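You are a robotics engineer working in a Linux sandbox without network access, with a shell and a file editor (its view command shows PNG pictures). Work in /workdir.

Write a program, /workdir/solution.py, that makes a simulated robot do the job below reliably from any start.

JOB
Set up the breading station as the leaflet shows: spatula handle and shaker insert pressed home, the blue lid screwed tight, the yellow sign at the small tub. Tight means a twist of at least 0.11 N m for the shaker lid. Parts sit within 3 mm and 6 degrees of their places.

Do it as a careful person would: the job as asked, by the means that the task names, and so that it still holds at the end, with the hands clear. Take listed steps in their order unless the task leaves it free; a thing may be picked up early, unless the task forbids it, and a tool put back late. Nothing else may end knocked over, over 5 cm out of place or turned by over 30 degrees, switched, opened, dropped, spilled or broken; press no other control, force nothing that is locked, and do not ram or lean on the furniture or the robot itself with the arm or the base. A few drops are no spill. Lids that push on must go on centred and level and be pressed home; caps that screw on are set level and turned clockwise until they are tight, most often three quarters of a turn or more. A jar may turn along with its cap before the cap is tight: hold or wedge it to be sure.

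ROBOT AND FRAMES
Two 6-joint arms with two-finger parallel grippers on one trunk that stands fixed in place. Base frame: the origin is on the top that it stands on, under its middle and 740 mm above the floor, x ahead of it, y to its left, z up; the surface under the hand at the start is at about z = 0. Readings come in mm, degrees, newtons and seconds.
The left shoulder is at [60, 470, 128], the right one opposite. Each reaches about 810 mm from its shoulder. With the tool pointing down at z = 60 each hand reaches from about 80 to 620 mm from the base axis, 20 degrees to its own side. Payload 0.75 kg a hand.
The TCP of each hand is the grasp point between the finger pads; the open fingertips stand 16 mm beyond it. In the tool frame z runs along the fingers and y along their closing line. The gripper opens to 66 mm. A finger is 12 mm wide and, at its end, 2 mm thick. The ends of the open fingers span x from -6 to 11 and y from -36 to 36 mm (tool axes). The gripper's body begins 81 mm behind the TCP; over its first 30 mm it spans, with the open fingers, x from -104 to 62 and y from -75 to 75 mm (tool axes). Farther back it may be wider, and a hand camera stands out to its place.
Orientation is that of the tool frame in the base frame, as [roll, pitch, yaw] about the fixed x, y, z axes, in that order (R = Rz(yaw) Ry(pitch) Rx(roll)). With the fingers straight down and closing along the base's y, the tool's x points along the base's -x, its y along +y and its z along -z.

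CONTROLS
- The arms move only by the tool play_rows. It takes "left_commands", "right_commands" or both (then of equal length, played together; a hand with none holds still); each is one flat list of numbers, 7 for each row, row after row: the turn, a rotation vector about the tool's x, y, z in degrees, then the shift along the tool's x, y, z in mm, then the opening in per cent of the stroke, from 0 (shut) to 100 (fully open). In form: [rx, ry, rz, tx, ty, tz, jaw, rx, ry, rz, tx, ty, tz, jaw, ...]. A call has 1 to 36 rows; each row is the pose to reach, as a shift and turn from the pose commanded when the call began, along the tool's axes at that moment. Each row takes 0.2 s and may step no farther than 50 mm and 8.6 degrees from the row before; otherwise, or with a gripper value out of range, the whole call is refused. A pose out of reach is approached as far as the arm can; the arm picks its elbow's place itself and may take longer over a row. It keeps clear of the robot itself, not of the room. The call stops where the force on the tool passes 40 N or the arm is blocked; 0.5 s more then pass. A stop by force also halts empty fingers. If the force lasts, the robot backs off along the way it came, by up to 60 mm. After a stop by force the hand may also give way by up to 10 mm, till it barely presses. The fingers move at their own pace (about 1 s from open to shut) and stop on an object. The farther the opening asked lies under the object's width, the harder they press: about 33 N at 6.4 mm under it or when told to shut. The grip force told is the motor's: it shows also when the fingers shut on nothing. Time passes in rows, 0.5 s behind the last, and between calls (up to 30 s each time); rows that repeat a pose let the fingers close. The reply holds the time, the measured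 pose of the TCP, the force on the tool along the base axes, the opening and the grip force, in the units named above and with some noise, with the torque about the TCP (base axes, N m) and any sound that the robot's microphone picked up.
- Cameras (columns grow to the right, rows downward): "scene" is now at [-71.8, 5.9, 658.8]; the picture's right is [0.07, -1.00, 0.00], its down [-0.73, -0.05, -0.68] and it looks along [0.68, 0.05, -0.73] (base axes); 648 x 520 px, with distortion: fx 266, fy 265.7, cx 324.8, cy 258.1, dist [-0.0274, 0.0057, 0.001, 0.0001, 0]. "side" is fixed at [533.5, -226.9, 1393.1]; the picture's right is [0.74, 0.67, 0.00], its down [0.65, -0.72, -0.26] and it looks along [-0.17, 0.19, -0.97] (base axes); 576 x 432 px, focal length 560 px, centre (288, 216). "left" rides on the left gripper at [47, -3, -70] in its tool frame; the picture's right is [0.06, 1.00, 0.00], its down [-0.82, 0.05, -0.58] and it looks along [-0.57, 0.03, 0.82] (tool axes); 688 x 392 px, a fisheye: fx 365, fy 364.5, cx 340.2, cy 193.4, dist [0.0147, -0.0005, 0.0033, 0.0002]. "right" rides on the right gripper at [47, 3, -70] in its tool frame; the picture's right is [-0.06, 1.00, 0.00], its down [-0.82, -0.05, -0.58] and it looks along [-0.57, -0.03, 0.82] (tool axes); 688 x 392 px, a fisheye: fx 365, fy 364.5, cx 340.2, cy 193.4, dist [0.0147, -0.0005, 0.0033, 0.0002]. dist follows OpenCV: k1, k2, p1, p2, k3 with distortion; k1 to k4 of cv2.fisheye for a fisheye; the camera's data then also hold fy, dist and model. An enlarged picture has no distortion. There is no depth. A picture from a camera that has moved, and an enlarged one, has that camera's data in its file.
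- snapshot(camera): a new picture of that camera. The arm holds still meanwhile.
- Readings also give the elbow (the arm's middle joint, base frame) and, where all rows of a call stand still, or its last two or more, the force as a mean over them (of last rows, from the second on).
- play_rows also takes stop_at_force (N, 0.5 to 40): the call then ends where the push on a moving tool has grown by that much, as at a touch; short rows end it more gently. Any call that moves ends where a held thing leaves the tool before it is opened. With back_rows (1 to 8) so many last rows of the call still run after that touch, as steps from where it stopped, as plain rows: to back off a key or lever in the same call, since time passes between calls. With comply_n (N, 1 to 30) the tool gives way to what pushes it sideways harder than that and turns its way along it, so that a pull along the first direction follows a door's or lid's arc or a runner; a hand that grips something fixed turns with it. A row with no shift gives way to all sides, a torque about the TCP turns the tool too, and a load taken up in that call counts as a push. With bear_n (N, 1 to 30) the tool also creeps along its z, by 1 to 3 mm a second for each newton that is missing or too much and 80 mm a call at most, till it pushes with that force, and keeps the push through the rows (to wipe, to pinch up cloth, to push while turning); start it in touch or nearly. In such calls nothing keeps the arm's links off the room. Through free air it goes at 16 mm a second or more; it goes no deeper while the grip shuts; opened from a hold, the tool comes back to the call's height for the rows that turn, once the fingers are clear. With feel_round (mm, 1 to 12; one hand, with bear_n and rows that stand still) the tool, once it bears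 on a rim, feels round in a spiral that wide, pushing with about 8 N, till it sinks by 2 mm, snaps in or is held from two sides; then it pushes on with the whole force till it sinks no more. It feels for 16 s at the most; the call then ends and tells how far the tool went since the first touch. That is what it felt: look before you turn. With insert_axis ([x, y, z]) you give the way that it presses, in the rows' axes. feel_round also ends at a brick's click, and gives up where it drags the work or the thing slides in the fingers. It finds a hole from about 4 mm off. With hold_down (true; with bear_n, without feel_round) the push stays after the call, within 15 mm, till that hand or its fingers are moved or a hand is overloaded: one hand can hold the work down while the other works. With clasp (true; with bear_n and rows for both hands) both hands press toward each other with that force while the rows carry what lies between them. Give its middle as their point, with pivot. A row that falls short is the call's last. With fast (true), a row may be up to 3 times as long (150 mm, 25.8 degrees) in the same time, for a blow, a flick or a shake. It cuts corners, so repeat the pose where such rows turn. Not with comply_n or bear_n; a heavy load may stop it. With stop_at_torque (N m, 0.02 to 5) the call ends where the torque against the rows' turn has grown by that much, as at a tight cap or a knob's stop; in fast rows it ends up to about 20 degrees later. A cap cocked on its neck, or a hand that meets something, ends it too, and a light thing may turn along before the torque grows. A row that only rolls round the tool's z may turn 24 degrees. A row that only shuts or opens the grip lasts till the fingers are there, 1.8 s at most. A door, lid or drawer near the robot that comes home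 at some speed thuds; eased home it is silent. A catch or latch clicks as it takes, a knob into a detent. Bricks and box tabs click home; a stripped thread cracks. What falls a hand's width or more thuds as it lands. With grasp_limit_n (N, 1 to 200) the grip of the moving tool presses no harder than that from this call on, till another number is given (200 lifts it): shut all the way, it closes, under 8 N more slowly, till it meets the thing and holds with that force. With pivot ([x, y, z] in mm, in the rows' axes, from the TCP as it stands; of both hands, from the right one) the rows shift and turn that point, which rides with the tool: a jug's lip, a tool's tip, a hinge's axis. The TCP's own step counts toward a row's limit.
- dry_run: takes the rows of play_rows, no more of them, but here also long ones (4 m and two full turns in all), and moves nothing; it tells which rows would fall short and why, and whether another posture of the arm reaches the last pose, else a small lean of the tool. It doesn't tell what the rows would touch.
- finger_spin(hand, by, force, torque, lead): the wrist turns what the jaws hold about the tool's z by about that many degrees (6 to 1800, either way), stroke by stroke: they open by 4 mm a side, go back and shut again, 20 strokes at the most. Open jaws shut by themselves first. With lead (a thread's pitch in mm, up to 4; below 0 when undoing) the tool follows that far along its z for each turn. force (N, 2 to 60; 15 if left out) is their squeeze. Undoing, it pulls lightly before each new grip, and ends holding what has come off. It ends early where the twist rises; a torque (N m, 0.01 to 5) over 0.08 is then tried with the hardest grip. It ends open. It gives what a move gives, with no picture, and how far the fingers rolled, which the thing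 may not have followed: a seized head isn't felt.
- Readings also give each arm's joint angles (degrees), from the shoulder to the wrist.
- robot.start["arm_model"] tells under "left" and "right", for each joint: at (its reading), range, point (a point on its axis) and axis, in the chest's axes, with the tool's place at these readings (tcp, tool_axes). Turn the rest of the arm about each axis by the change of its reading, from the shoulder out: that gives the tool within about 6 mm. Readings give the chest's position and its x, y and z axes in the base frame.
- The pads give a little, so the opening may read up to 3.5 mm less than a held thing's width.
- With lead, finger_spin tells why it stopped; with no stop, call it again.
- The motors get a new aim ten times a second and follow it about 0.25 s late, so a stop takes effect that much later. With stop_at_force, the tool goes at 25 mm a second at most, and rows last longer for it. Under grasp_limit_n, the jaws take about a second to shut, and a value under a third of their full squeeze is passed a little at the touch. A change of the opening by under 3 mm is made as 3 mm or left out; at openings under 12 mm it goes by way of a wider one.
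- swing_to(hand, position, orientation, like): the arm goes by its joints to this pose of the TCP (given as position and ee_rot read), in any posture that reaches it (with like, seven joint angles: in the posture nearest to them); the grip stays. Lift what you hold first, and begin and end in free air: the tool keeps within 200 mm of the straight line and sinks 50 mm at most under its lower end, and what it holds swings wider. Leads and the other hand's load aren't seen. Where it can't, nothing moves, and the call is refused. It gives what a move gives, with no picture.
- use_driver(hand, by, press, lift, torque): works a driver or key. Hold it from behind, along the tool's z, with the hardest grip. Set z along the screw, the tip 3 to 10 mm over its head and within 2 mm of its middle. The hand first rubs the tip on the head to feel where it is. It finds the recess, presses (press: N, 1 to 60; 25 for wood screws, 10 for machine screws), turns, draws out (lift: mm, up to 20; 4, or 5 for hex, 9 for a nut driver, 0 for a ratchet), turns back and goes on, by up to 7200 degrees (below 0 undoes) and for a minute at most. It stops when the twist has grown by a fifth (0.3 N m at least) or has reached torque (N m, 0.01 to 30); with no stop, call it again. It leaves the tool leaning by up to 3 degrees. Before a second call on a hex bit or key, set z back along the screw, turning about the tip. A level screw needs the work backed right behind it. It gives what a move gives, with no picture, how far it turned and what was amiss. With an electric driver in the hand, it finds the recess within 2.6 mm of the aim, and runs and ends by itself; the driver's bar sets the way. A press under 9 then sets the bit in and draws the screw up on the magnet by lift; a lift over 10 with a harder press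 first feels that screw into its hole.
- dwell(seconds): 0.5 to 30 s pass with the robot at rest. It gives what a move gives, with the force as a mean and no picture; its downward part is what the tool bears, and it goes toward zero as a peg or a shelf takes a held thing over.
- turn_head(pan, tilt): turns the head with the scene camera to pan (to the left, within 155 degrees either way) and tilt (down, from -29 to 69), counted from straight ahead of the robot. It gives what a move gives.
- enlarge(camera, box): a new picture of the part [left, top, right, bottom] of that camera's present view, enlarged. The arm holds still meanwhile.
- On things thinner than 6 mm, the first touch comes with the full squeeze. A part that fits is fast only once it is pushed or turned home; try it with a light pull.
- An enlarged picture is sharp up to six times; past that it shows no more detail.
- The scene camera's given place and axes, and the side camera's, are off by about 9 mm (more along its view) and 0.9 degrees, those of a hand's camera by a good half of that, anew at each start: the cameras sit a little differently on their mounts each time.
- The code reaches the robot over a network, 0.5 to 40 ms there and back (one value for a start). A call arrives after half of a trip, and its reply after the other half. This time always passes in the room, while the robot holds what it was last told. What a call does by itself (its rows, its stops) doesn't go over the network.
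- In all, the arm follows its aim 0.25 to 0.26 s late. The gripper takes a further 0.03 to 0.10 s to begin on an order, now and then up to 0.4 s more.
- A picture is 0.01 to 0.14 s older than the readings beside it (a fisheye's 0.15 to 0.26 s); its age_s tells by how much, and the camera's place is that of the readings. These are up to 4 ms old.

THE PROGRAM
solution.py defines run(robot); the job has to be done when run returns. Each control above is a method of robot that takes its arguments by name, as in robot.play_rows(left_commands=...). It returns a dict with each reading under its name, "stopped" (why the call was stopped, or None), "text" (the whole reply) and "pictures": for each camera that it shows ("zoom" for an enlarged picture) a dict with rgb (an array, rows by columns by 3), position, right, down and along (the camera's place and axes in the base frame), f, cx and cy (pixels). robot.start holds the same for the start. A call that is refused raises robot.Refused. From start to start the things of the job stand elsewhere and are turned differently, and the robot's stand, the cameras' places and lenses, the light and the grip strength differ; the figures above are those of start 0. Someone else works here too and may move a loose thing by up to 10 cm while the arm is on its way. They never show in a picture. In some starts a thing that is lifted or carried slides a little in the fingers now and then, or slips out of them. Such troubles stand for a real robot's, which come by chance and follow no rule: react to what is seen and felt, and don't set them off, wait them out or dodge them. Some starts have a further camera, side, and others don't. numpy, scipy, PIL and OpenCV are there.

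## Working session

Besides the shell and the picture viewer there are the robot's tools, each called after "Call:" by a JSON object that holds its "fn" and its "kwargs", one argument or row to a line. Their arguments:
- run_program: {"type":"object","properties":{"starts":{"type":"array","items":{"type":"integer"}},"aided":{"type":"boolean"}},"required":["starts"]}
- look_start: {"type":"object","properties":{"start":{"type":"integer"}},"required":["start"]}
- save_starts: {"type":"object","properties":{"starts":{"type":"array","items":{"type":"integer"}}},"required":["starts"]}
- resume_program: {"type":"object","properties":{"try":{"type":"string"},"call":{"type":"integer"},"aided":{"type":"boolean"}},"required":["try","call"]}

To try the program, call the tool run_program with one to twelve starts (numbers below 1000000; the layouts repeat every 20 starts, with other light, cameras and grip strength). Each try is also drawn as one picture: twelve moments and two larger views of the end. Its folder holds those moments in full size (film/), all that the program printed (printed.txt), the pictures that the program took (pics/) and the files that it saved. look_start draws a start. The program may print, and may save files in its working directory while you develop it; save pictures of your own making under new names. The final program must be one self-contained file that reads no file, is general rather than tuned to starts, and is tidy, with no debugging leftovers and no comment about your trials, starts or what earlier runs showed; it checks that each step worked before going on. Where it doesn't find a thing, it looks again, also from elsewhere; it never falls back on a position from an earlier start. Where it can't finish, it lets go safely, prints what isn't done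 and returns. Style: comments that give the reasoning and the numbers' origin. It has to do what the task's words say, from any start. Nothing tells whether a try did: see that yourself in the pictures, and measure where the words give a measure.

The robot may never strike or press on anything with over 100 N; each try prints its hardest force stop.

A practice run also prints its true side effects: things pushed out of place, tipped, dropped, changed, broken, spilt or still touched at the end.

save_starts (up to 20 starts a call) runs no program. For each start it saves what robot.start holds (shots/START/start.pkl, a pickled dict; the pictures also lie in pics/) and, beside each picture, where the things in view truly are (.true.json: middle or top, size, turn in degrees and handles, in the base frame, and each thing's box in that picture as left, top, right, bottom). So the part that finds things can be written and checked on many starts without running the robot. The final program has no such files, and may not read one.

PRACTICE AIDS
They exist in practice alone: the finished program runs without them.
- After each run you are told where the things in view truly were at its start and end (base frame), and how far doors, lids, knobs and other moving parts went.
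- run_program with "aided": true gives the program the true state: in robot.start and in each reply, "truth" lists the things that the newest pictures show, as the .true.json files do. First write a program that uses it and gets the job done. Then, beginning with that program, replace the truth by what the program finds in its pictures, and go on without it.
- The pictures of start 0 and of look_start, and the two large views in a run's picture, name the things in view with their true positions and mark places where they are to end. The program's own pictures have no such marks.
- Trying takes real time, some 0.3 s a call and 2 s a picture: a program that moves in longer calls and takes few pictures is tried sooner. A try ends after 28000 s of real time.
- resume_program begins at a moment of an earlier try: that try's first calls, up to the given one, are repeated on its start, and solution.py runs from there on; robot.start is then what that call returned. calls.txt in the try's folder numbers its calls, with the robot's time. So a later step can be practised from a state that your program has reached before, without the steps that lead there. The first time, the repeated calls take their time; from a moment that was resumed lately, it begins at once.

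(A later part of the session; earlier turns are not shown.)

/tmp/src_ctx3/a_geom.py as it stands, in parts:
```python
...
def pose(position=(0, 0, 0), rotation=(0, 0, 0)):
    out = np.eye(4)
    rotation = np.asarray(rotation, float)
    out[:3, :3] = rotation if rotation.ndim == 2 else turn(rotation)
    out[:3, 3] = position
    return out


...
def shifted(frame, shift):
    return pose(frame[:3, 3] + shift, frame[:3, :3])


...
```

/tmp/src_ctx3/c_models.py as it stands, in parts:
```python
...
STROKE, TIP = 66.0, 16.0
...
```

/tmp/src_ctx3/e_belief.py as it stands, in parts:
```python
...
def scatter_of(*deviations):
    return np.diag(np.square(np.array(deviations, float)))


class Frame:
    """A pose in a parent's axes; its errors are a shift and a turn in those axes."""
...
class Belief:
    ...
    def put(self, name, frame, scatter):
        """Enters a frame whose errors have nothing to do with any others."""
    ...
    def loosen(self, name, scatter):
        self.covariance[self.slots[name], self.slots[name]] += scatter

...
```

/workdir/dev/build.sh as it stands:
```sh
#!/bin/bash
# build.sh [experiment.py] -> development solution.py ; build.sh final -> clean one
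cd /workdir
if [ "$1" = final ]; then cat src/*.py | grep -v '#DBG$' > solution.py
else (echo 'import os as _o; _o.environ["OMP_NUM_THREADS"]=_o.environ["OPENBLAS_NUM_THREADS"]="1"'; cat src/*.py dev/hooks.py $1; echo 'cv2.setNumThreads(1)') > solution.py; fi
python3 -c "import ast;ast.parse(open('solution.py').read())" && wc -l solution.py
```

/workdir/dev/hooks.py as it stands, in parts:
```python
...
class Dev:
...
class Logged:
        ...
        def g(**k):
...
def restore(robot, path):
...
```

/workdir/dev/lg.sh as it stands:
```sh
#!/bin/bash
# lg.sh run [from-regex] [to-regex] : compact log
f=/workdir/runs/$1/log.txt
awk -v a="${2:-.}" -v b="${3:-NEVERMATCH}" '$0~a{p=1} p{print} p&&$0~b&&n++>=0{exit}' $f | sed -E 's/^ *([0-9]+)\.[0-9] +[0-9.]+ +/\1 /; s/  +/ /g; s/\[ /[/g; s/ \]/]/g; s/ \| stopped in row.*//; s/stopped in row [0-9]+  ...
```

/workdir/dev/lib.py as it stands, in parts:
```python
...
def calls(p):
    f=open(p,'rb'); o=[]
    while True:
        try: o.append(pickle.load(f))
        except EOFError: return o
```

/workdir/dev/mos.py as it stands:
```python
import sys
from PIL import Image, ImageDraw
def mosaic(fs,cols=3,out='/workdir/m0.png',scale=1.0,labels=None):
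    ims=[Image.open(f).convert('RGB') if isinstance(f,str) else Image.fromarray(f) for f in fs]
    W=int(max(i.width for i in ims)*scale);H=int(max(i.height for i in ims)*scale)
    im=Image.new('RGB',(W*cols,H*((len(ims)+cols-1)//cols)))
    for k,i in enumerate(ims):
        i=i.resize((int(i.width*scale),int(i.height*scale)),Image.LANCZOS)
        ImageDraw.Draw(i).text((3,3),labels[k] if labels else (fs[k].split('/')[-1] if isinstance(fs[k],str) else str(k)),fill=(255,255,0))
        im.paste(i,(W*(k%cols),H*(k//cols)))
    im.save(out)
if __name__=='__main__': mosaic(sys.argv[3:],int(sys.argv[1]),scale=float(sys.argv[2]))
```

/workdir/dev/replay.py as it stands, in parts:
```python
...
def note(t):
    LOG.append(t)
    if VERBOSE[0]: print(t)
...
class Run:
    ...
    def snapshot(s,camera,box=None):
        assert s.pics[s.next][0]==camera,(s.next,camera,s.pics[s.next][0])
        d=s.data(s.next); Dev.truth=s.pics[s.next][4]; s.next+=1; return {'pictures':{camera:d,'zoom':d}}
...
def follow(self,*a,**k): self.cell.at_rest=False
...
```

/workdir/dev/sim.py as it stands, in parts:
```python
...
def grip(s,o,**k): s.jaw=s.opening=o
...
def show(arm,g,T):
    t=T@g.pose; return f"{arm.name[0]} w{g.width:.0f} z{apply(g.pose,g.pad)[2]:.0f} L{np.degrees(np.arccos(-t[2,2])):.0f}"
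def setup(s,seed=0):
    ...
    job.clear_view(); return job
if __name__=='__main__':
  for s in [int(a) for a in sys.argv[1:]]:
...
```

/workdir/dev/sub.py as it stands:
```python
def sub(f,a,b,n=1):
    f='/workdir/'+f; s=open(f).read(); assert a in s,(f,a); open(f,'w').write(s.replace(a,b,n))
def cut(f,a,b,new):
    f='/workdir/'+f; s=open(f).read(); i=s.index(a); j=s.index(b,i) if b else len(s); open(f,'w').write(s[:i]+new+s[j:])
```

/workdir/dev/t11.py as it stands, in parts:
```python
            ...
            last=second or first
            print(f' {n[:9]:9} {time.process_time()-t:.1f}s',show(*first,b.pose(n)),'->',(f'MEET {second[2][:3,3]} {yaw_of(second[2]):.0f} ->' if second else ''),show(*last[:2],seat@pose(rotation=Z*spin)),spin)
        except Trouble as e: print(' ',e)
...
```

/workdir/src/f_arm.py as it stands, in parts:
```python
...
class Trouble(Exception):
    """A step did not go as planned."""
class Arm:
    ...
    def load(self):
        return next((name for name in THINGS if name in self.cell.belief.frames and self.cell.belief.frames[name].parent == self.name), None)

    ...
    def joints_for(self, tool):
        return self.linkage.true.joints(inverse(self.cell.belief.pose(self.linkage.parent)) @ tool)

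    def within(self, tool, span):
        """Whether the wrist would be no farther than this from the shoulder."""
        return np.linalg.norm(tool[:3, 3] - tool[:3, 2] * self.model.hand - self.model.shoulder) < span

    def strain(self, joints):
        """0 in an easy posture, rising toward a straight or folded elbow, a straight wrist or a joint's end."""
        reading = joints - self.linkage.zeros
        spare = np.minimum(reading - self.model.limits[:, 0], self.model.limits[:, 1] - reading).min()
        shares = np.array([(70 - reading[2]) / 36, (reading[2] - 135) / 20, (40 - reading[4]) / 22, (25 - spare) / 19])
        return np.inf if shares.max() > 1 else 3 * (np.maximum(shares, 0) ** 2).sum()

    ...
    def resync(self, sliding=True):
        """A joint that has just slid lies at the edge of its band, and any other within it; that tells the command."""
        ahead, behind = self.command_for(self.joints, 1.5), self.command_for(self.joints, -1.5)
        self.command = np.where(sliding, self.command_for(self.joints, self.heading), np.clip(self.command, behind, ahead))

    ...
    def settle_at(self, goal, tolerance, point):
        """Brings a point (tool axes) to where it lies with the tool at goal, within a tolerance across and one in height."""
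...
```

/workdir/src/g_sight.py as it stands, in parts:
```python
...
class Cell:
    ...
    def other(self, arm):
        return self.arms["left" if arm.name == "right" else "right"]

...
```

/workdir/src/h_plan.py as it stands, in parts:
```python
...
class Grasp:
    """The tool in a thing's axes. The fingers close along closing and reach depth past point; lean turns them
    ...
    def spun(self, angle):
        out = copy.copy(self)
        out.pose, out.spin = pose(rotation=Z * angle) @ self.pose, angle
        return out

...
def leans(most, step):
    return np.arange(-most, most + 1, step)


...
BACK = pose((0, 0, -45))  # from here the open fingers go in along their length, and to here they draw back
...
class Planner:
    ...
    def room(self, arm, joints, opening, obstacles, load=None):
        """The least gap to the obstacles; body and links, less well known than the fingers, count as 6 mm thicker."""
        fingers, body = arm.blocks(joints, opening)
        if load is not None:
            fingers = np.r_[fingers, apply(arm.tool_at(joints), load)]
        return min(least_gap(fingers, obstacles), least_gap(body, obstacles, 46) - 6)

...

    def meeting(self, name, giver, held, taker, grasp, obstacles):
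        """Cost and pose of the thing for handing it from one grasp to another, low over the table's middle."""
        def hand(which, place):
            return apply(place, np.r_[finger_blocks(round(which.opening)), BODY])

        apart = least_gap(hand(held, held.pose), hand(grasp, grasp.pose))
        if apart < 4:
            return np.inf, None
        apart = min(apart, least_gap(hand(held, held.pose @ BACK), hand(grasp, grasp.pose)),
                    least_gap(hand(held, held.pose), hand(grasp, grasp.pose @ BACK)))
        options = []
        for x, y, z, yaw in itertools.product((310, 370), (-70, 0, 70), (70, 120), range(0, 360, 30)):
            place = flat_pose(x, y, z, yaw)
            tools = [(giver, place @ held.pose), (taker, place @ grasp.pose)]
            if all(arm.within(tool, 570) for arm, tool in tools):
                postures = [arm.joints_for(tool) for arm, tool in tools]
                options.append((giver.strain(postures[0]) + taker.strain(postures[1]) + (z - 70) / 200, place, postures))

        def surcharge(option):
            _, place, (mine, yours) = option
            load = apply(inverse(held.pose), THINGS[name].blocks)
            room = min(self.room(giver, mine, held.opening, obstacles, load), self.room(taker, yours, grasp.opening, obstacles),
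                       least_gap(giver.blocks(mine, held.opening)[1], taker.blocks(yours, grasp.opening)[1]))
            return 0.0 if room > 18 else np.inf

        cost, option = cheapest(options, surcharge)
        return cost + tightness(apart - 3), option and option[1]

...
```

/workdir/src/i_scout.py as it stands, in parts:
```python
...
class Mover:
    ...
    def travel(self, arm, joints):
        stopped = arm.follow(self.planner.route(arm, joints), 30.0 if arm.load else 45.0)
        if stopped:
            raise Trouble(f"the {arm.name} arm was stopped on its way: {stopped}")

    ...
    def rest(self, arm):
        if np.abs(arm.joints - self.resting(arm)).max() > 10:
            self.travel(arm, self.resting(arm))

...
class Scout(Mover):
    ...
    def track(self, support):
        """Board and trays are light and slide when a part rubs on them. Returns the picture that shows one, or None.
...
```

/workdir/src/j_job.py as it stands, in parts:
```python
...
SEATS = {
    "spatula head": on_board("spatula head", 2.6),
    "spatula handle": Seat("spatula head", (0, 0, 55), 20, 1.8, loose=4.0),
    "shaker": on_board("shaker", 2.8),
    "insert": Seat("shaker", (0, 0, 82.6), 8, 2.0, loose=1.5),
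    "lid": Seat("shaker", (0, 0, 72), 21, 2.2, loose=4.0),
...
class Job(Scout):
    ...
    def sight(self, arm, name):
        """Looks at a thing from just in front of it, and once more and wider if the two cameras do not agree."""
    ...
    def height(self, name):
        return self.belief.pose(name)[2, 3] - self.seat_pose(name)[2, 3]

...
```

```bash
cd /workdir && W=260 dev/lg.sh 015_start23 "CHECKPOINT before lid" "CHECKPOINT before small" ; ls runs/015_start23 | head -50; tail -20 runs/015_start23/printed.txt
```

```text
310 === CHECKPOINT before lid call 239
310 picture 99 scene f 961
310 utensil tray: q 0.86 n 260 sur 1 step [-0.5 0.4 0.9] [-0.2 0.1 -0.]
310 tracked utensil tray [-0.4 0.4 -0.]
310 sifter: q 0.82 n 260 sur 0 step [0.4 -0.3 -0.] [0. 0. 0.]
310 lid: q 0.93 n 115 sur 0 step [0.3 -0.3 -0.1] [0. -0. 0.1]
310 picture 100 scene f 1045
310 tub tray: q 0.73 n 233 sur 0 step [0.3 0.6 -0.7] [-0. 0. 0.]
310 tracked tub tray [0.3 0.6 0.]
310 large tub: not in view
310 small tub: q 0.77 n 181 sur 0 step [0.1 -0.7 -0.] [0. 0. -0.1]
310 yellow sign: q 0.92 n 74 sur 0 step [-0.3 -0.2 -0.] [-0. 0. -0.]
310 orange sign: q 0.90 n 33 sur 0 step [-0.2 -0.1 0.] [-0. -0. 0.]
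310 picture 101 scene f 1146
310 board: q 0.84 n 260 sur 0 step [0. -0. -0.] [0. 0. 0.]
310 tracked board [0. -0. 0.]
310 plan lid: 274 picks 172 places, direct 2.2
310 route left via 3 margin 15; ends 20 40
322 #243 l 16 F[-0.3, 0.2, -6.2] T[0.0, -0.04, -0.21] w47.4 
322 lag [-2.1 -1.4 -0.9 0.9 0.3 -0.2]
325 #244 l 15 F[4.2, 2.3, 6.9] T[0.13, -0.02, -0.13] w47.4 
325 lag [1.3 0.8 2.6 -0.1 -0.2 0.1]
327 #245 l 7 F[2.9, 4.2, 5.2] T[0.01, 0.08, -0.09] w47.4 
327 lag [-1.5 -0.1 -0.5 -0.1 0.2 0.3]
327 route right via 1 margin 15; ends 40 18
331 #246 r 15 F[8.7, 4.5, -2.3] T[0.16, -0.13, 0.0] w66.0 
331 lag [-0.8 -0.8 0.1 0.3 0.2 -0.3]
333 #247 r 5 F[2.3, 1.1, 2.0] T[-0.1, 0.04, 0.07] w66.0 
333 lag [-0.3 -1.6 0.1 -0.2 0.2 0.5]
334 picture 102 scene f 1851
334 lid: q 0.90 n 222 sur 0 step [0.1 -0.1 -0.] [0.1 0.1 -0.1]
334 right: q 0.60 n 165 sur 13 step [-2. -1.4 0.3] [-0.5 -0.1 -0.6]
334 picture 103 right f 365
334 lid: q 0.87 n 209 sur 3 step [-1.4 0.4 0.8] [0. 0.2 -0.1]
334 utensil tray: q 0.91 n 231 sur 1 step [0.1 -0.9 -0.4] [-0.2 -0. 0.2]
334 sifter: not in view
334 STATE lid vs right sd [0.4 0.32 0.48 0.84 0.28 1.13]; truth-est [0.4 0.7 0.8] yaw -0 tilt 0/0 age 0
337 #251 r 5 F[1.3, 0.5, 3.4] T[-0.2, 0.01, -0.05] w66.0 
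337 lag [0.9 1.7 0.7 -0.1 -0.2 -0.4]
337 settle right [-0.9 -1.7 -0.7] turn [0.1 0.2 0.4]
338 #252 r 2 F[0.6, 2.4, 3.8] T[-0.12, -0.16, -0.04] w66.0 
338 nudge [-0.15 0.02 0.25] went [0.16 0.24 0.15] rev [1 0 0]
338 settle right [-0.5 -0.5 0.7] turn [0.1 -0.1 0.2]
339 #253 r 2 F[4.5, 3.9, 4.6] T[-0.25, 0.06, -0.01] w47.8 
339 gripped lid: 47.8
340 #254 r 2 F[0.6, 0.5, -6.2] T[0.21, -0.11, 0.06] w47.8 
340 lag [-0.5 -0.5 -0.3 0.2 0. -0.1]
340 lifted lid, short by 0.3
340 route right via 3 margin 15; ends 20 22
345 #255 r 18 F[-9.2, -10.5, -2.9] T[-0.18, -0.06, 0.17] w47.8 
345 lag [-0.6 -0.1 0.1 -0.1 -0.1 0.4]
346 #256 r 3 F[-8.8, -12.1, -2.1] T[-0.13, -0.03, 0.23] w47.8 
346 lag [1. -0.3 0.6 -0.1 -0.4 -0.2]
346 route left via 0 margin 15; ends 40 40
350 #257 l 15 F[-7.4, -1.4, -4.6] T[0.07, 0.15, 0.08] w66.0 
350 lag [-0.3 -1.6 -1.1 0.3 0.3 0.1]
353 #258 l 10 F[-9.3, 2.9, -2.3] T[0.12, 0.11, -0.02] w66.0 
353 lag [0.3 -1.6 -0.3 0.1 -0.2 0.]
354 picture 104 left f 365
354 board: q 0.66 n 260 sur 0 step [0.3 0.5 -0.7] [0.1 -0.1 -0.1]
354 picture 105 scene f 1856
354 shaker: q 0.84 n 133 sur 1 step [0.3 0.4 0.1] [0. 0. -0.]
354 board: q 0.90 n 260 sur 1 step [-0.1 -0.2 -0.] [0. 0. -0.]
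354 lid: q 0.85 n 123 sur 1 step [-0.5 0.7 0.5] [1.5 1.4 -0.3]
354 picture 106 right f 365
354 shaker: not in view
354 board: q 0.80 n 219 sur 3 step [-1.7 -1. -0.1] [-0.2 0.3 0.1]
354 lid: q 0.92 n 246 sur 1 step [-0.4 0.4 0.1] [-0.1 -0. -0.1]
354 picture 107 left f 2034
354 shaker: q 0.62 n 179 sur 1 step [0.4 0.1 -0.4] [-0. 0.1 0.1]
354 board: not in view
354 lid: q 0.39 n 260 sur 1 step [-0.5 -0.1 0.1] [-0.2 0.1 -0.1]
354 STATE lid vs shaker sd [0.37 0.48 0.46 0.65 0.66 1.18]; slid [0.5 -0.8 -0.5 1. 1. 1.1]; truth-est [-0.7 0.6 0.1] yaw 0 tilt 1/2 age 0
357 #264 r 3 F[1.1, 0.1, 3.9] T[-0.07, 0.14, -0.03] w47.8 
357 lag [-0.2 0.9 -2. 0.4 0.3 -0.1]
357 settle right [0.3 -1.1 1.9] turn [-0.4 -0.3 0.1]
358 #265 r 5 F[10.2, 13.5, -0.7] T[-0.16, 0.11, -0.02] w47.8 
358 nudge [-0.07 -0.27 0.18] went [-0.03 -0.04 0.1] rev [1 1 0]
358 settle right [0.7 -0. 3.6] turn [0. -0.2 -0.1]
360 #266 r 3 F[1.9, 1.5, -5.1] T[-0.05, 0.1, 0.16] w47.8 
360 nudge [-0.04 -0.25 -0.05] went [0. -0. 0.17] rev [1 1 1]
360 settle right [0. -0.5 2.5] turn [-0.1 -0.1 -0.1]
361 #267 r 3 F[8.5, 8.9, -0.2] T[0.12, -0.01, -0.05] w47.8 
361 nudge [-0.03 -0.26 0.1] went [0.01 0.05 0.01] rev [0 1 1]
361 settle right [0.3 -0.3 2.1] turn [-0.1 -0.1 -0.2]
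362 picture 108 scene f 1858
362 shaker: q 0.80 n 109 sur 0 step [-0. 0.1 -0.] [0. -0. -0.1]
362 board: q 0.88 n 260 sur 0 step [-0.1 -0.1 -0.1] [0. 0. -0.]
362 lid: q 0.86 n 121 sur 0 step [-0.1 -0.2 0.1] [-0.2 0.3 0.1]
362 picture 109 right f 365
362 shaker: not in view
362 board: q 0.83 n 218 sur 0 step [-0.2 -0.1 0.2] [-0. -0. -0.]
362 lid: q 0.92 n 246 sur 0 step [-0. 0.1 -0.2] [-0. -0. 0.1]
362 picture 110 left f 2040
362 shaker: q 0.58 n 176 sur 0 step [0.1 -0. -0.] [-0. 0.1 0.1]
362 board: not in view
362 lid: q 0.50 n 260 sur 3 step [-0.6 0. 0.1] [-0.3 -0.3 -0.1]
362 STATE lid vs shaker sd [0.26 0.22 0.22 0.32 0.35 0.95]; slid [0.4 -1. -0.6 1.2 0.5 1.1]; truth-est [-0.6 -0. 0.5] yaw 0 tilt 1/0 age 0
362 off lid: [-0.5 -0. 23. -0.4 0.1 0.3]
362 === CHECKPOINT lined up lid call 271
364 #272 r 1 F[10.5, 14.5, 0.1] T[-0.11, 0.06, -0.02] w47.8 
364 lag [-1.2 -1.1 -1.7 -0.3 0.2 -0.1]
364 off lid: [-1.2 -1.2 16.3 -0.3 0.2 -0.1]
365 #273 r 1 F[0.7, 1.0, 4.4] T[-0.09, 0.02, 0.0] w47.8 
365 lag [-1.3 -0.9 -2.2 -0.1 0.2 -0.1]
365 off lid: [-1.4 -0.9 10.9 -0.1 0.2 -0.1]
366 #274 r 1 F[-4.3, -5.0, 1.0] T[-0.16, 0.13, 0.01] w47.8 
366 lag [-1. 0.2 -0.9 0. 0.2 -0.]
366 off lid: [-1. 0.2 7.1 0. 0.2 -0.]
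367 #275 r 2 F[1.9, 2.5, 9.5] T[-0.26, 0.39, 0.0] w47.8 
367 lag [-0.7 0.9 5.5 0.5 0.3 -0.2]
367 off lid: [-0.8 1.1 6.6 0.5 0.3 -0.2]
383 #276 r 5 {'bear_n': 12, 'feel_round': 2.5} F[-6.5, -7.8, 9.2] T[0.11, 0.06, -0.16] w47.8 went: [-0.3, 0.3, -1.2]
385 #277 r 5 {'bear_n': 1, 'comply_n': 1.5} F[-5.3, -6.7, 4.3] T[0.27, -0.08, -0.04] w47.8 
385 off lid: [-1. 1.2 5.4 1. -0.4 -0.7]
386 #278 r 1 F[-5.5, -6.6, 5.0] T[0.27, -0.17, -0.08] w47.8 
386 lag [-1. 0.8 4.4 0.4 -0.3 -0.1]
386 off lid: [-0.9 1. 5.5 0.4 -0.3 -0.1]
387 #279 r 5 {'bear_n': 1, 'comply_n': 1.5} F[-4.2, -5.8, 4.8] T[0.3, -0.15, -0.08] w47.8 
387 off lid: [-1. 0.7 5.4 0.3 -0.2 -0.1]
388 #280 r 2 F[-2.4, -4.3, 1.7] T[0.18, -0.06, 0.0] w58.0 
390 #281 r 4 F[9.7, 10.1, -0.3] T[0.14, -0.02, -0.03] w58.0 
390 lag [-8. 0. -11.3 -1.6 0.9 0.7]
391 picture 111 scene f 1148
391 board: q 0.84 n 260 sur 0 step [-0. 0.1 -0.] [0. 0. -0.]
391 tracked board [-0. 0.1 -0.]
391 picture 112 scene f 1858
391 shaker: q 0.83 n 54 sur 2 step [0.1 0.8 0.] [0. 0. 0.]
391 board: q 0.88 n 260 sur 0 step [-0.1 -0.1 -0.] [0. 0. -0.]
391 lid: q 0.84 n 198 sur 0 step [0.2 0.2 2.5] [-0.4 -0.1 0.2]
391 picture 113 right f 365
391 shaker: q 0.79 n 25 sur 1 step [-0.3 -0.5 0.1] [-0. -0.1 0.]
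391 board: q 0.76 n 260 sur 0 step [-0. 0.2 0.] [0. 0. -0.1]
391 lid: q 0.87 n 183 sur 1 step [-0.3 -0.2 0.5] [-0.3 -0.2 -0.2]
391 picture 114 left f 2021
391 shaker: q 0.61 n 116 sur 2 step [0.9 0.1 0.1] [-0. -0.3 0.3]
391 board: q 0.58 n 28 sur 1 step [-0.2 -0.3 0.1] [-0.1 0. -0.]
391 lid: q 0.72 n 260 sur 1 step [-0.3 0. 0.4] [-0.1 0.2 0.]
391 STATE lid vs shaker sd [0.27 0.22 0.21 0.3 0.31 1.25]; truth-est [-0.6 0.2 0.4] yaw 0 tilt 0/1 age 0
391 off lid: [-0.3 0. 6.2 -0.7 0.3 -0.1]
391 SEATED lid fast False
391 === CHECKPOINT seated lid call 286
391 TROUBLE not yet
391 === CHECKPOINT trouble lid 0 call 286
391 === CHECKPOINT seated lid call 286
391 TROUBLE not yet
391 === CHECKPOINT trouble lid 1 call 286
391 === CHECKPOINT seated lid call 286
391 TROUBLE not yet
391 === CHECKPOINT trouble lid 2 call 286
391 === CHECKPOINT before small tub call 286
calls.pkl
calls.txt
cp_before_insert.pkl
cp_before_large_tub.pkl
cp_before_lid.pkl
cp_before_orange_sign.pkl
cp_before_shaker.pkl
cp_before_sifter.pkl
cp_before_small_tub.pkl
cp_before_spatula_handle.pkl
cp_before_spatula_head.pkl
cp_before_yellow_sign.pkl
cp_lined_up_insert.pkl
cp_lined_up_large_tub.pkl
cp_lined_up_lid.pkl
cp_lined_up_orange_sign.pkl
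cp_lined_up_shaker.pkl
cp_lined_up_sifter.pkl
cp_lined_up_small_tub.pkl
cp_lined_up_spatula_handle.pkl
cp_lined_up_spatula_head.pkl
cp_lined_up_yellow_sign.pkl
cp_seated_insert.pkl
cp_seated_large_tub.pkl
cp_seated_lid.pkl
cp_seated_orange_sign.pkl
cp_seated_shaker.pkl
cp_seated_sifter.pkl
cp_seated_small_tub.pkl
cp_seated_spatula_handle.pkl
cp_seated_spatula_head.pkl
cp_seated_yellow_sign.pkl
cp_trouble_lid_0.pkl
cp_trouble_lid_1.pkl
cp_trouble_lid_2.pkl
film
film.png
log.txt
over
pics
printed.txt
raw
solution.py
not yet
not yet
not yet
cpu 172 pictures 182
```

```bash
cd /workdir && cat dev/lib.py; python3 - <<'E'
exec(open('/workdir/dev/lib.py').read())
L=calls('/workdir/runs/015_start23/calls.pkl')
for i in (283,284,285,286):
    n,k,r=L[i]
    for t in r.get('truth',[]):
        if 'lid' in t['name'] or 'shaker' in t['name']: print(i,t)
print(L[279][2]['text'][:1500])
E
tail -5 runs/015_start23/calls.txt
```

```text
import os
os.environ['OMP_NUM_THREADS']=os.environ['OPENBLAS_NUM_THREADS']='1'
import pickle,sys,time,json,glob
for f in sorted(glob.glob('/workdir/src/*.py')): exec(compile(open(f).read(),f,'exec'))
sys.path.insert(0,'/workdir/dev')
from mos import mosaic
np.set_printoptions(suppress=True,linewidth=190,precision=2)
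TRUE={'breading board':'board','small breading tub':'small tub','mayo sign':'yellow sign','large breading tub':'large tub','crumbs sign':'orange sign','crumb sifter':'sifter','spatula head':'spatula head','herb shaker':'shaker','spatula handle':'spatula handle','shaker insert':'insert','shaker lid':'lid','utensil tray':'utensil tray','tub tray':'tub tray','breading station leaflet':'leaflet'}
def truth_of(start):
    tr={}
    for f in glob.glob(f'/workdir/shots/{start%20}/pics/*.true.json'):
        for t in json.load(open(f))['things']:
            if t['name'] in TRUE: tr[TRUE[t['name']]]=flat_pose(*t['centre'][:2],t['foot_top_z'][0],t['yaw'])
    return tr
def draw(rgb,ms,k=2):
    im=np.ascontiguousarray((255*(rgb/255.)**0.7).astype(np.uint8)); im=cv2.resize(im,None,fx=k,fy=k,interpolation=cv2.INTER_CUBIC)
    for m,place in ms:
        px,n,_=m.outline.lay(place)
        for p,o,w in zip(px,m.offsets,m.weight):
            cv2.circle(im,tuple(np.rint((p*k+(k-1)/2)*4).astype(int)),5,(0,255,0) if abs(o)<1 and w>0 else (255,0,255),-1,cv2.LINE_AA,2)
    return im
def calls(p):
    f=open(p,'rb'); o=[]
    while True:
        try: o.append(pickle.load(f))
        except EOFError: return o
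283 {'name': 'herb shaker', 'centre': [406.0, 43.0, 58.0], 'size': [50.0, 50.0, 91.0], 'yaw': -90.0, 'tilt': 0, 'foot_top_z': [12.0, 103.0]}
283 {'name': 'shaker insert', 'centre': [406.0, 43.0, 101.0], 'size': [39.0, 39.0, 11.0], 'yaw': 14.0, 'tilt': 0, 'foot_top_z': [95.0, 106.0]}
283 {'name': 'shaker lid', 'centre': [406.0, 43.0, 103.0], 'size': [49.0, 49.0, 25.0], 'yaw': 166.0, 'tilt': 0, 'foot_top_z': [90.0, 115.0]}
284 {'name': 'herb shaker', 'centre': [406.0, 43.0, 58.0], 'size': [50.0, 50.0, 91.0], 'yaw': -90.0, 'tilt': 0, 'foot_top_z': [12.0, 103.0]}
284 {'name': 'shaker insert', 'centre': [406.0, 43.0, 101.0], 'size': [39.0, 39.0, 11.0], 'yaw': 14.0, 'tilt': 0, 'foot_top_z': [95.0, 106.0]}
284 {'name': 'shaker lid', 'centre': [406.0, 43.0, 103.0], 'size': [49.0, 49.0, 25.0], 'yaw': 166.0, 'tilt': 0, 'foot_top_z': [90.0, 115.0]}
285 {'name': 'herb shaker', 'centre': [406.0, 43.0, 58.0], 'size': [50.0, 50.0, 91.0], 'yaw': -90.0, 'tilt': 0, 'foot_top_z': [12.0, 103.0]}
285 {'name': 'shaker insert', 'centre': [406.0, 43.0, 101.0], 'size': [39.0, 39.0, 11.0], 'yaw': 14.0, 'tilt': 0, 'foot_top_z': [95.0, 106.0]}
285 {'name': 'shaker lid', 'centre': [406.0, 43.0, 103.0], 'size': [49.0, 49.0, 25.0], 'yaw': 166.0, 'tilt': 0, 'foot_top_z': [90.0, 115.0]}
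286 {'name': 'herb shaker', 'centre': [406.0, 43.0, 58.0], 'size': [50.0, 50.0, 91.0], 'yaw': -90.0, 'tilt': 0, 'foot_top_z': [12.0, 103.0]}
286 {'name': 'shaker insert', 'centre': [406.0, 43.0, 101.0], 'size': [39.0, 39.0, 11.0], 'yaw': 14.0, 'tilt': 0, 'foot_top_z': [95.0, 106.0]}
286 {'name': 'shaker lid', 'centre': [406.0, 43.0, 103.0], 'size': [49.0, 49.0, 25.0], 'yaw': 166.0, 'tilt': 0, 'foot_top_z': [90.0, 115.0]}
time: 387.6
left_position: [439.5, 263.9, 173.7]
left_ee_rot: [-177.6, 39.6, 82.8]
left_force: [-1.2, 0.0, 0.0]
left_mean force: [-2.26, 0.73, 0.27]
left_wrist_torque: [0.05, 0.01, 0.01]
left_grip_width: 66.0
left_gripper_force: 0.1
left_joint angles: [11.4, 12.4, 0.0, 93.1, 40.7, 77.8, -96.9]
left_elbow: [179.8, 446.1, 408.0]
right_position: [405.0, 35.4, 107.8]
right_ee_rot: [177.2, -35.0, 93.5]
right_force: [-4.2, -5.8, 4.8]
right_mean force: [-4.82, -6.03, 4.61]
right_wrist_torque: [0.3, -0.15, -0.08]
right_grip_width: 47.8
right_gripper_force: 29.2
right_joint angles: [48.8, 36.4, 0.0, 65.8, 27.6, 52.8, 124.1]
right_elbow: [209.0, -300.1, 334.0]
right joints allow a turn about the tool's z of: [50.0, -300.0]
chest position: [-0.1, -0.1, 128.0]
chest axes: [[1.0, 0.0, 0.0001], [0.0, 1.0, 0.0], [-0.0001, 0.0, 1.0]]
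head pan, tilt: [4.9, 58.1]
465 668.3 s snapshot
466 669.1 s enlarge
467 676.0 s play_rows
468 680.9 s play_rows
469 683.7 s play_rows
```

```bash
cd /workdir && python3 - <<'E'
import sys; sys.path.insert(0,'dev')
from sub import *
sub('src/h_plan.py','''    def meeting(self, name,''','''    def stroke(self, place, grasps, but):
        """The arm that can best turn a round thing clockwise, and its grasps along that stroke, 10 degrees apart.
        A long stroke is better, up to half a turn, and so is one with the fingers upright."""
        obstacles, best = self.obstacles(but), (0.0, None, None)
        for arm, base in itertools.product(self.cell.arms.values(), grasps):
            ring = [base.spun(-angle) for angle in range(0, 360, 10)]
            postures = [arm.joints_for(place @ grasp.pose) for grasp in ring]
            free = [arm.within(place @ grasp.pose, 600) and arm.strain(joints) < 1.5 and self.room(arm, joints, STROKE, obstacles) > 8
                    for grasp, joints in zip(ring, postures)]
            for first in range(36):
                run = list(itertools.takewhile(lambda k: free[k] and np.abs(postures[k] - postures[k - 1]).max() < 30,
                                               np.arange(first, first + 19) % 36))
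                merit = run and (len(run) - 1) / (1 + base.cost / 2 + max(arm.strain(postures[k]) for k in run) / 5)
                if run and merit > best[0]:
                    best = merit, arm, [ring[k] for k in run]
        if best[1] is None:
            raise Trouble("no hand can turn the lid")
        return best[1:]

    def meeting(self, name,''')
E
cat > dev/t13.py <<'E'
exec(open('/workdir/dev/sim.py').read().split("if __name__")[0])
for s in (0,3,9,10,13,17):
    job=setup(s); b=job.belief
    for n in list(SEATS)[:5]: b.put(n,Frame(SEATS[n].base,SEATS[n].local),np.eye(6)*.01)
    t=time.process_time()
    gs=[Grasp([0, 0, 15], Y, 49.2, 8, lean, abs(lean) / 30) for lean in leans(48, 6)]
    arm,run=job.planner.stroke(b.pose('lid'),gs,['lid','shaker','insert'])
    J=np.array([arm.joints_for(b.pose('lid')@g.pose) for g in run])
    print(s,b.pose('lid')[:3,3],f'{time.process_time()-t:.1f}s',arm.name,len(run)*10-10,show(arm,run[0],b.pose('lid')),J[0].round(),J[len(J)//2].round(),J[-1].round())
E
python3 dev/t13.py
```

```text
0 [456.8  -7.3  84. ] 0.9s right 120 r w49 z15 L36 [ 39.  47.  46.  35.  76. -77.] [49. 30. 77.  1. 37. -1.] [ 60.  47.  48. -35.  75.  76.]
3 [406.8  42.7  84. ] 1.6s left 180 l w49 z15 L6 [-53.  44.  45.   6.  91. -93.] [-51.  38.  56.   0.  80.  -1.] [-49.  44.  46.  -6.  91.  91.]
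9 [ 456.8 -107.3   84. ] 2.0s right 180 r w49 z15 L0 [  43.   39.   54.    0.   87. -147.] [ 43.  40.  52.   0.  88. -57.] [42. 41. 51.  0. 88. 32.]
10 [456.8  42.7  84. ] 1.5s left 110 l w49 z15 L18 [-52.  44.  46.  16.  81. -64.] [-47.  36.  61.  -1.  65.   4.] [-42.  43.  49. -15.  79.  60.]
13 [456.8 -57.3  84. ] 1.5s right 130 r w49 z15 L18 [ 40.  43.  48.  17.  82. -71.] [47. 34. 66. -2. 63.  8.] [ 52.  44.  47. -17.  84.  73.]
17 [263.17 -18.08  84.  ] 3.1s right 180 r w49 z15 L0 [  66.   29.   71.    0.   80. -115.] [ 66.  30.  69.   0.  80. -25.] [65. 30. 70.  0. 80. 64.]
```

```bash
cd /workdir && cat > exp/e4.py <<'E'
import glob as _glob
def which(robot):
    "the checkpoint whose arm positions match this start"
    for d in sorted(_glob.glob('/workdir/runs/015_start*')):
        p = d + '/cp_seated_lid.pkl'
        if _os.path.exists(p):
            s = _pickle.load(open(p, 'rb'))
            if all(np.linalg.norm(s['arms'][h][0]['reading'][:3, 3] - robot.start[h + '_position']) < 1.5 for h in ('left', 'right')): return p
def experiment(robot):
    job, ex = restore(robot, which(robot)); b = job.belief; cell = job.cell
    last = {}
    call = cell.call
    def logged(control, **k):
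        r = call(control, **k); last.update(r); return r
    cell.call = logged
    def rep(arm, t):
        robot.snapshot(camera='scene')
        T, F = np.array(last[arm.name + '_wrist_torque']), np.array(last[arm.name + '_force'])
        lid, bd, sh = Dev.truth['lid'], Dev.truth['board'], Dev.truth['shaker']
        lag = arm.linkage.reading - arm.command
        note(f"@ {t} Tz_tool {T @ arm.reading[:3, 2]:.2f} Tz {T[2]:.2f} F {F} lag {lag.round(1)} lid {lid['centre']} {lid['yaw']} shaker {sh['yaw']} t{sh['tilt']} board {bd['centre'][:2]} {bd['yaw']} {last.get('heard', '')}")
        last.pop('heard', None)
    gs = [Grasp([0, 0, 15], Y, 49.2, 8, lean, abs(lean) / 30) for lean in leans(48, 6)]
    def place(): return pose(b.pose('lid')[:3, 3])
    arm, run = job.planner.stroke(place(), gs, ['lid', 'shaker', 'insert'])
    job.rest(cell.other(arm)); arm.jaw = STROKE
    job.travel(arm, arm.joints_for(place() @ run[0].pose @ BACK))
    job.sight(arm, 'lid')
    arm.follow([arm.joints_for(place() @ run[0].pose @ pose(Z * -s)) for s in (30, 15, 0)], 15.0)
    for stroke in range(5):
        arm.settle_at(place() @ run[0].pose, (1.0, 1.5), run[0].pad)
        arm.grip(0); rep(arm, f'gripped {arm.opening}')
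        for k in range(2, len(run), 2):
            stopped = arm.follow([arm.joints_for(shifted(place(), -Z) @ g.pose) for g in run[k - 1:k + 1]], 8.0, touching=True)
            rep(arm, f'turn {k * 10} {stopped}')
        arm.grip(STROKE); arm.resync(False); rep(arm, 'open')
        job.track('board'); b.loosen('lid', scatter_of(0.5, 0.5, 1.5, 0, 0, 0)); job.sight(arm, 'lid'); note(f"@ height {job.height('lid'):.1f}")
        arm.follow([arm.joints_for(place() @ g.pose) for g in run[::-1]], 14.0)
E
dev/build.sh exp/e4.py
```

```text
2193 solution.py
```

Call:
{"fn": "resume_program", "kwargs": {
  "try": "015_start23",
  "call": 286,
  "aided": true
}}

```text
start 23: the program ran to its end; ended at 559 s after 142 calls; force stops 0; side effects: breading lid is still touched; picture: runs/016_start23/film.png
truly, at the start (base frame, mm): breading board middle [323.0, 117.0, 27.0], turned -90.0 degrees; small breading tub middle [250.0, 534.0, 26.0], turned -95.0 degrees; mayo sign middle [230.0, 415.0, 25.0], turned -95.0 degrees; large breading tub middle [414.0, 510.0, 29.0], turned -95.0 degrees; crumbs sign middle [310.0, 408.0, 25.0], turned -95.0 degrees; crumb sifter middle [392.0, -149.0, 33.0], turned -81.0 degrees; spatula head middle [305.0, -271.0, 42.0], turned -81.0 degrees; herb shaker middle [270.0, -148.0, 50.0], turned -81.0 degrees; spatula handle middle [427.0, -260.0, 89.0], turned -81.0 degrees; shaker insert middle [189.0, -166.0, 10.0], turned -81.0 degrees; shaker lid middle [211.0, -264.0, 17.0], turned -81.0 degrees; breading station leaflet middle [573.0, 117.0, 133.0], turned -90.0 degrees; utensil tray middle [315.0, -207.0, 22.0], turned -81.0 degrees; tub tray middle [336.0, 482.0, 7.0], turned -95.0 degrees
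truly, at the end (base frame, mm): breading board middle [256.0, 179.0, 27.0], turned -92.0 degrees; small breading tub middle [250.0, 534.0, 26.0], turned -95.0 degrees; mayo sign middle [230.0, 415.0, 25.0], turned -95.0 degrees; large breading tub middle [414.0, 510.0, 29.0], turned -95.0 degrees; crumbs sign middle [310.0, 408.0, 25.0], turned -95.0 degrees; crumb sifter middle [392.0, -149.0, 33.0], turned -81.0 degrees; spatula head middle [341.0, 261.0, 50.0], turned -92.0 degrees; herb shaker middle [333.0, 101.0, 60.0], turned -92.0 degrees; spatula handle middle [338.0, 261.0, 152.0], turned -92.0 degrees; shaker insert middle [330.0, 99.0, 103.0], turned 12.0 degrees; shaker lid middle [330.0, 99.0, 100.0], turned -1.0 degrees; breading station leaflet middle [573.0, 117.0, 133.0], turned -90.0 degrees; utensil tray middle [315.0, -207.0, 22.0], turned -81.0 degrees; tub tray middle [336.0, 482.0, 7.0], turned -95.0 degrees
cpu 18 pictures 132
```

```bash
cd /workdir && grep "@" runs/016_start23/log.txt | cut -c1-220 | sed -E 's/  +/ /g'; cat runs/016_start23/printed.txt
```

```text
 414.7 4.4 @ gripped 47.8 Tz_tool 0.01 Tz -0.02 F [ 10.7 -14.4 0.8] lag [ 0.2 1.9 0.4 -0.1 -0.3 -0.3] lid [406.0, 43.0, 103.0] 166.0 shaker -90.0 t0 board [323.0, 117.0] -90.0 
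 416.5 4.5 @ turn 20 None Tz_tool -0.12 Tz 0.15 F [ 12.2 -16.8 3.5] lag [-0.2 1.7 0.7 0.1 -0.4 -1. ] lid [406.0, 43.0, 103.0] 146.0 shaker -91.0 t0 board [323.0, 117.0] -90.0 
 418.3 4.5 @ turn 40 None Tz_tool -0.07 Tz 0.09 F [ 11.3 -15.4 1.8] lag [-0.3 1.7 0.6 0.4 -0.3 -1. ] lid [406.0, 43.0, 103.0] 125.0 shaker -91.0 t0 board [323.0, 117.0] -90.0 
 420.1 4.6 @ turn 60 None Tz_tool -0.13 Tz 0.15 F [ 12.9 -16.8 2.1] lag [-0.1 1.8 0.5 0.1 -0.3 -0.7] lid [406.0, 43.0, 102.0] 105.0 shaker -91.0 t0 board [323.0, 117.0] -90.0 
 421.9 4.7 @ turn 80 None Tz_tool -0.13 Tz 0.14 F [ 7.2 -11.4 0.4] lag [-0.2 1.7 0.7 0.2 -0.5 -0.8] lid [406.0, 43.0, 102.0] 86.0 shaker -91.0 t0 board [323.0, 117.0] -90.0 
 423.8 4.8 @ turn 100 None Tz_tool -0.15 Tz 0.16 F [-7.6 8.3 0.3] lag [-0.1 0.4 1.3 0.1 -0.5 -0.5] lid [407.0, 43.0, 102.0] 65.0 shaker -91.0 t0 board [323.0, 117.0] -90.0 
 425.6 4.9 @ turn 120 None Tz_tool -0.13 Tz 0.14 F [-11.1 13.3 0.7] lag [-0.2 0.2 1.7 0.1 -0.8 -0.6] lid [406.0, 43.0, 102.0] 45.0 shaker -91.0 t0 board [323.0, 117.0] -90.0 
 427.4 5.0 @ turn 140 None Tz_tool -0.21 Tz 0.21 F [-8.4 7.8 -0.1] lag [-0.2 0.5 1.1 0.1 -0.3 -0.5] lid [407.0, 43.0, 102.0] 25.0 shaker -91.0 t0 board [323.0, 117.0] -90.0 
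 429.2 5.1 @ turn 160 None Tz_tool -0.14 Tz 0.16 F [-12.6 14.1 0.4] lag [-0.3 0.6 1. 0.3 -0.2 -0.7] lid [406.0, 43.0, 101.0] 5.0 shaker -91.0 t0 board [323.0, 117.0] -90.0 
 430.4 5.1 @ open Tz_tool -0.03 Tz 0.02 F [ 0.4 -0.1 1.4] lag [-0.2 0.6 1.1 0.2 -0.1 -0.5] lid [406.0, 43.0, 101.0] 5.0 shaker -91.0 t0 board [323.0, 117.0] -90.0 
 431.4 6.7 @ height 4.5
 443.8 7.1 @ gripped 47.8 Tz_tool 0.15 Tz -0.12 F [ 4.2 -7.3 5.7] lag [-0.2 0.6 1.2 -0.2 -0.2 0.3] lid [407.0, 42.0, 101.0] 6.0 shaker -90.0 t0 board [323.0, 117.0] -90.0 
 445.6 7.2 @ turn 20 None Tz_tool -0.13 Tz 0.14 F [ 12.5 -16.1 3. ] lag [-0.3 1.6 0.8 0.1 -0.4 -0.4] lid [406.0, 43.0, 101.0] -14.0 shaker -91.0 t0 board [323.0, 117.0] -90.0 
 447.4 7.3 @ turn 40 None Tz_tool -0.10 Tz 0.13 F [ 10.9 -16.1 4.4] lag [-0.2 1.5 1. -0. -0.5 -0.3] lid [406.0, 43.0, 101.0] -34.0 shaker -91.0 t0 board [323.0, 117.0] -90.0 
 449.2 7.4 @ turn 60 None Tz_tool -0.11 Tz 0.13 F [ 10.7 -15.4 3.7] lag [-0.2 1.5 1. -0.1 -0.5 -0.3] lid [406.0, 43.0, 100.0] -54.0 shaker -91.0 t0 board [323.0, 117.0] -90.0 
 451.1 7.5 @ turn 80 None Tz_tool -0.15 Tz 0.16 F [-0.8 0.4 -3.7] lag [-0.2 1.7 0.7 0.1 -0.1 -0.5] lid [406.0, 43.0, 100.0] -74.0 shaker -90.0 t0 board [323.0, 117.0] -90.0 
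 452.9 7.6 @ turn 100 None Tz_tool -0.10 Tz 0.11 F [-10.3 11.4 1.1] lag [-0.1 0.2 1.7 0.1 -0.5 -0.2] lid [406.0, 43.0, 100.0] -94.0 shaker -91.0 t0 board [323.0, 117.0] -90.0 
 454.7 7.7 @ turn 120 None Tz_tool -0.18 Tz 0.18 F [-12.2 13.7 -0.4] lag [-0.1 0.1 1.8 0.1 -0.5 -0.3] lid [406.0, 43.0, 100.0] -114.0 shaker -91.0 t0 board [323.0, 117.0] -90.0 
 456.5 7.8 @ turn 140 None Tz_tool -0.13 Tz 0.14 F [-13.2 14.7 0.8] lag [-0.1 0.2 1.8 0.3 -0.5 -0.5] lid [406.0, 43.0, 100.0] -134.0 shaker -91.0 t0 board [323.0, 117.0] -90.0 
 458.3 7.8 @ turn 160 None Tz_tool -0.12 Tz 0.14 F [-12.2 14.7 0.5] lag [-0.1 0.4 1.5 0.1 -0.4 -0.4] lid [406.0, 43.0, 99.0] -154.0 shaker -91.0 t0 board [323.0, 117.0] -90.0 
 459.9 7.9 @ open Tz_tool -0.01 Tz 0.00 F [ 7.1 -8. 2.7] lag [-0.1 0.6 1.1 0.1 -0.1 -0.5] lid [406.0, 43.0, 99.0] -154.0 shaker -91.0 t0 board [323.0, 117.0] -90.0 
 460.9 9.4 @ height 2.7
 471.7 9.7 @ gripped 47.8 Tz_tool 0.09 Tz -0.06 F [0.4 0.3 3.8] lag [ 0.2 0.8 0.6 -0.1 0.1 0.2] lid [407.0, 42.0, 100.0] -153.0 shaker -90.0 t1 board [323.0, 117.0] -90.0 
 473.5 9.7 @ turn 20 None Tz_tool -0.19 Tz 0.20 F [ 12.8 -17.2 3.7] lag [-0.2 2.2 -0.2 0. 0.3 -0.3] lid [407.0, 43.0, 99.0] -173.0 shaker -91.0 t0 board [323.0, 117.0] -90.0 
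 475.5 9.8 @ turn 40 None Tz_tool -0.14 Tz 0.14 F [ 12.4 -17.3 2.2] lag [-0.2 2. 0.3 0. 0.1 -0.5] lid [406.0, 43.0, 99.0] 167.0 shaker -91.0 t0 board [323.0, 117.0] -90.0 
 477.3 9.9 @ turn 60 None Tz_tool -0.12 Tz 0.13 F [ 11.2 -15.8 0.7] lag [-0.2 2. 0.2 0.1 0.1 -0.5] lid [406.0, 43.0, 99.0] 147.0 shaker -91.0 t0 board [323.0, 117.0] -90.0 
 479.1 10.0 @ turn 80 None Tz_tool -0.13 Tz 0.14 F [ 8.9 -12.4 0.7] lag [-0.2 1.6 1.1 0.1 -0.6 -0.4] lid [406.0, 43.0, 99.0] 127.0 shaker -91.0 t0 board [323.0, 117.0] -90.0 
 480.9 10.0 @ turn 100 None Tz_tool -0.16 Tz 0.17 F [-12.3 12.8 0. ] lag [-0.2 0.4 1.5 0.2 -0.3 -0.7] lid [406.0, 43.0, 98.0] 107.0 shaker -91.0 t0 board [323.0, 117.0] -90.0 
 482.7 10.1 @ turn 120 None Tz_tool -0.12 Tz 0.14 F [-12.5 13.1 0. ] lag [-0.2 0.4 1.6 0.2 -0.4 -0.3] lid [406.0, 43.0, 98.0] 87.0 shaker -91.0 t0 board [323.0, 117.0] -90.0 
 484.6 10.2 @ turn 140 None Tz_tool -0.17 Tz 0.18 F [-13.3 14.3 -0.3] lag [-0.1 0.2 1.7 0. -0.4 -0.5] lid [406.0, 44.0, 99.0] 67.0 shaker -90.0 t0 board [323.0, 117.0] -90.0 
 486.4 10.3 @ turn 160 None Tz_tool -0.11 Tz 0.12 F [-14.7 15.5 0.1] lag [-0.2 0.5 1.3 0.3 -0.2 -0.7] lid [406.0, 43.0, 98.0] 47.0 shaker -91.0 t0 board [323.0, 117.0] -90.0 
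 488.4 10.3 @ open Tz_tool -0.00 Tz -0.01 F [ 7.7 -9.4 2.2] lag [-0.2 0.6 1.2 0.2 -0.1 -0.5] lid [406.0, 43.0, 98.0] 48.0 shaker -91.0 t0 board [323.0, 117.0] -90.0 
 489.5 11.8 @ height 1.0
 500.2 12.1 @ gripped 47.6 Tz_tool 0.10 Tz -0.06 F [ 4.9 -4.9 6.4] lag [ 0.2 0.8 0.7 -0.1 0.1 -0.2] lid [406.0, 43.0, 98.0] 48.0 shaker -91.0 t0 board [323.0, 117.0] -90.0 
 502.0 12.2 @ turn 20 None Tz_tool -0.13 Tz 0.16 F [ 12.8 -16.5 3.3] lag [-0.3 1.8 0.5 0.2 -0.2 -1.2] lid [406.0, 43.0, 97.0] 28.0 shaker -91.0 t0 board [323.0, 117.0] -90.0 
 503.8 12.2 @ turn 40 None Tz_tool -0.30 Tz 0.33 F [ 11.3 -16.4 3.3] lag [-0.3 1.8 0.6 0.1 -0.3 -1.3] lid [406.0, 43.0, 97.0] 8.0 shaker -91.0 t0 board [323.0, 117.0] -90.0 
 505.6 12.3 @ turn 60 None Tz_tool -0.46 Tz 0.46 F [ 9.9 -14.4 1.9] lag [-0.3 1.6 0.9 0.2 -0.6 -1.7] lid [406.0, 43.0, 97.0] 0.0 shaker -91.0 t0 board [323.0, 117.0] -90.0 
 507.4 12.4 @ turn 80 None Tz_tool -0.47 Tz 0.48 F [ 4. -5.7 -0.5] lag [-0.3 1.9 0.4 0.3 -0.1 -1.8] lid [406.0, 43.0, 97.0] -1.0 shaker -92.0 t0 board [323.0, 117.0] -90.0 
 509.2 12.5 @ turn 100 None Tz_tool -0.61 Tz 0.62 F [-11.4 12.4 -0.8] lag [-0.3 0.4 1.3 0.3 -0.2 -1.9] lid [406.0, 43.0, 97.0] -1.0 shaker -92.0 t0 board [323.0, 117.0] -90.0 
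 511.3 12.6 @ turn 120 None Tz_tool -0.68 Tz 0.69 F [-12.9 13.2 -0.4] lag [-0.2 0.2 1.7 0.4 -0.5 -2.3] lid [406.0, 43.0, 97.0] -1.0 shaker -92.0 t0 board [323.0, 117.0] -90.0 
 513.3 12.7 @ turn 140 None Tz_tool -0.73 Tz 0.74 F [-13.5 13.8 0.1] lag [-0.2 0.4 1.3 0.1 -0.2 -2.3] lid [406.0, 43.0, 97.0] -1.0 shaker -92.0 t0 board [323.0, 117.0] -90.0 
 515.3 12.8 @ turn 160 None Tz_tool -0.85 Tz 0.86 F [-10.2 10. 0. ] lag [-0.2 0.1 2. -0. -0.9 -2. ] lid [406.0, 43.0, 97.0] -1.0 shaker -92.0 t0 board [323.0, 117.0] -90.0 
 516.9 12.8 @ open Tz_tool -0.01 Tz 0.00 F [ 8.1 -7.6 2.2] lag [-0.1 0.1 1.4 -0.1 -0.1 -0.5] lid [406.0, 43.0, 97.0] 0.0 shaker -91.0 t0 board [323.0, 117.0] -90.0 
 517.9 14.6 @ height 0.5
 529.0 14.9 @ gripped 47.6 Tz_tool 0.09 Tz -0.11 F [-4.1 5.9 -1.2] lag [ 0.1 0.6 1. 0. -0.2 -0.2] lid [407.0, 42.0, 97.0] 1.0 shaker -90.0 t1 board [323.0, 117.0] -90.0 
 530.7 15.0 @ turn 20 None Tz_tool -0.72 Tz 0.73 F [ 13.4 -18.9 1.1] lag [ 0. 2.1 0. 0.1 0.1 -1.7] lid [406.0, 43.0, 97.0] -1.0 shaker -92.0 t0 board [323.0, 117.0] -90.0 
 532.8 15.0 @ turn 40 None Tz_tool -0.64 Tz 0.65 F [ 16.2 -19.6 2.1] lag [ 0.3 1.8 0.3 0. -0.8 -1.8] lid [402.0, 45.0, 98.0] -1.0 shaker -92.0 t2 board [322.0, 118.0] -91.0 
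 535.3 15.1 @ turn 60 None Tz_tool -0.08 Tz 0.09 F [ 0.8 -0.6 -2.3] lag [ 0. 1.1 0.8 0.3 -1.3 -0.8] lid [389.0, 54.0, 101.0] 0.0 shaker -92.0 t7 board [314.0, 124.0] -92.0 
 536.3 15.2 @ turn 80 stopped in row 2 (left hand): the held thing left the tool; the commanded pose is now the measured one Tz_tool 0.11 Tz -0.13 F [ 0.2 0.1 -1.2] lag [0. 0. 0. 0. 0. 0.] lid [385.0, 58.0, 100.0] 0.0 
 539.1 15.3 @ turn 100 None Tz_tool -0.15 Tz 0.15 F [ 6.9 -7.8 3. ] lag [-0.4 -0.2 0. 0.4 -0.1 -1.1] lid [383.0, 60.0, 101.0] 0.0 shaker -92.0 t8 board [309.0, 129.0] -92.0 
 541.0 15.4 @ turn 120 None Tz_tool -0.09 Tz 0.10 F [-11.4 11.2 -3. ] lag [-0.5 -0.7 0.6 0.1 -0.1 -1. ] lid [383.0, 61.0, 101.0] 0.0 shaker -92.0 t8 board [308.0, 130.0] -92.0 
 542.8 15.5 @ turn 140 None Tz_tool -0.07 Tz 0.08 F [-9.6 10. -1.7] lag [-0.6 -0.8 0.4 0.2 0.3 -1. ] lid [385.0, 60.0, 100.0] 0.0 shaker -92.0 t6 board [308.0, 130.0] -92.0 
 544.6 15.6 @ turn 160 None Tz_tool -0.13 Tz 0.12 F [-2.5 2.1 1.1] lag [-0.4 -0.9 0.5 0.3 -0.1 -1.1] lid [389.0, 58.0, 98.0] 0.0 shaker -92.0 t3 board [308.0, 130.0] -92.0 
 546.8 15.6 @ open Tz_tool 0.02 Tz -0.02 F [ 8.2 -7.4 4.9] lag [-0.2 0.1 0.3 0.2 -0.1 -0.5] lid [367.0, 75.0, 100.0] -1.0 shaker -92.0 t7 board [293.0, 145.0] -92.0 
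 547.8 17.8 @ height 2.4
cpu 18 pictures 132
```

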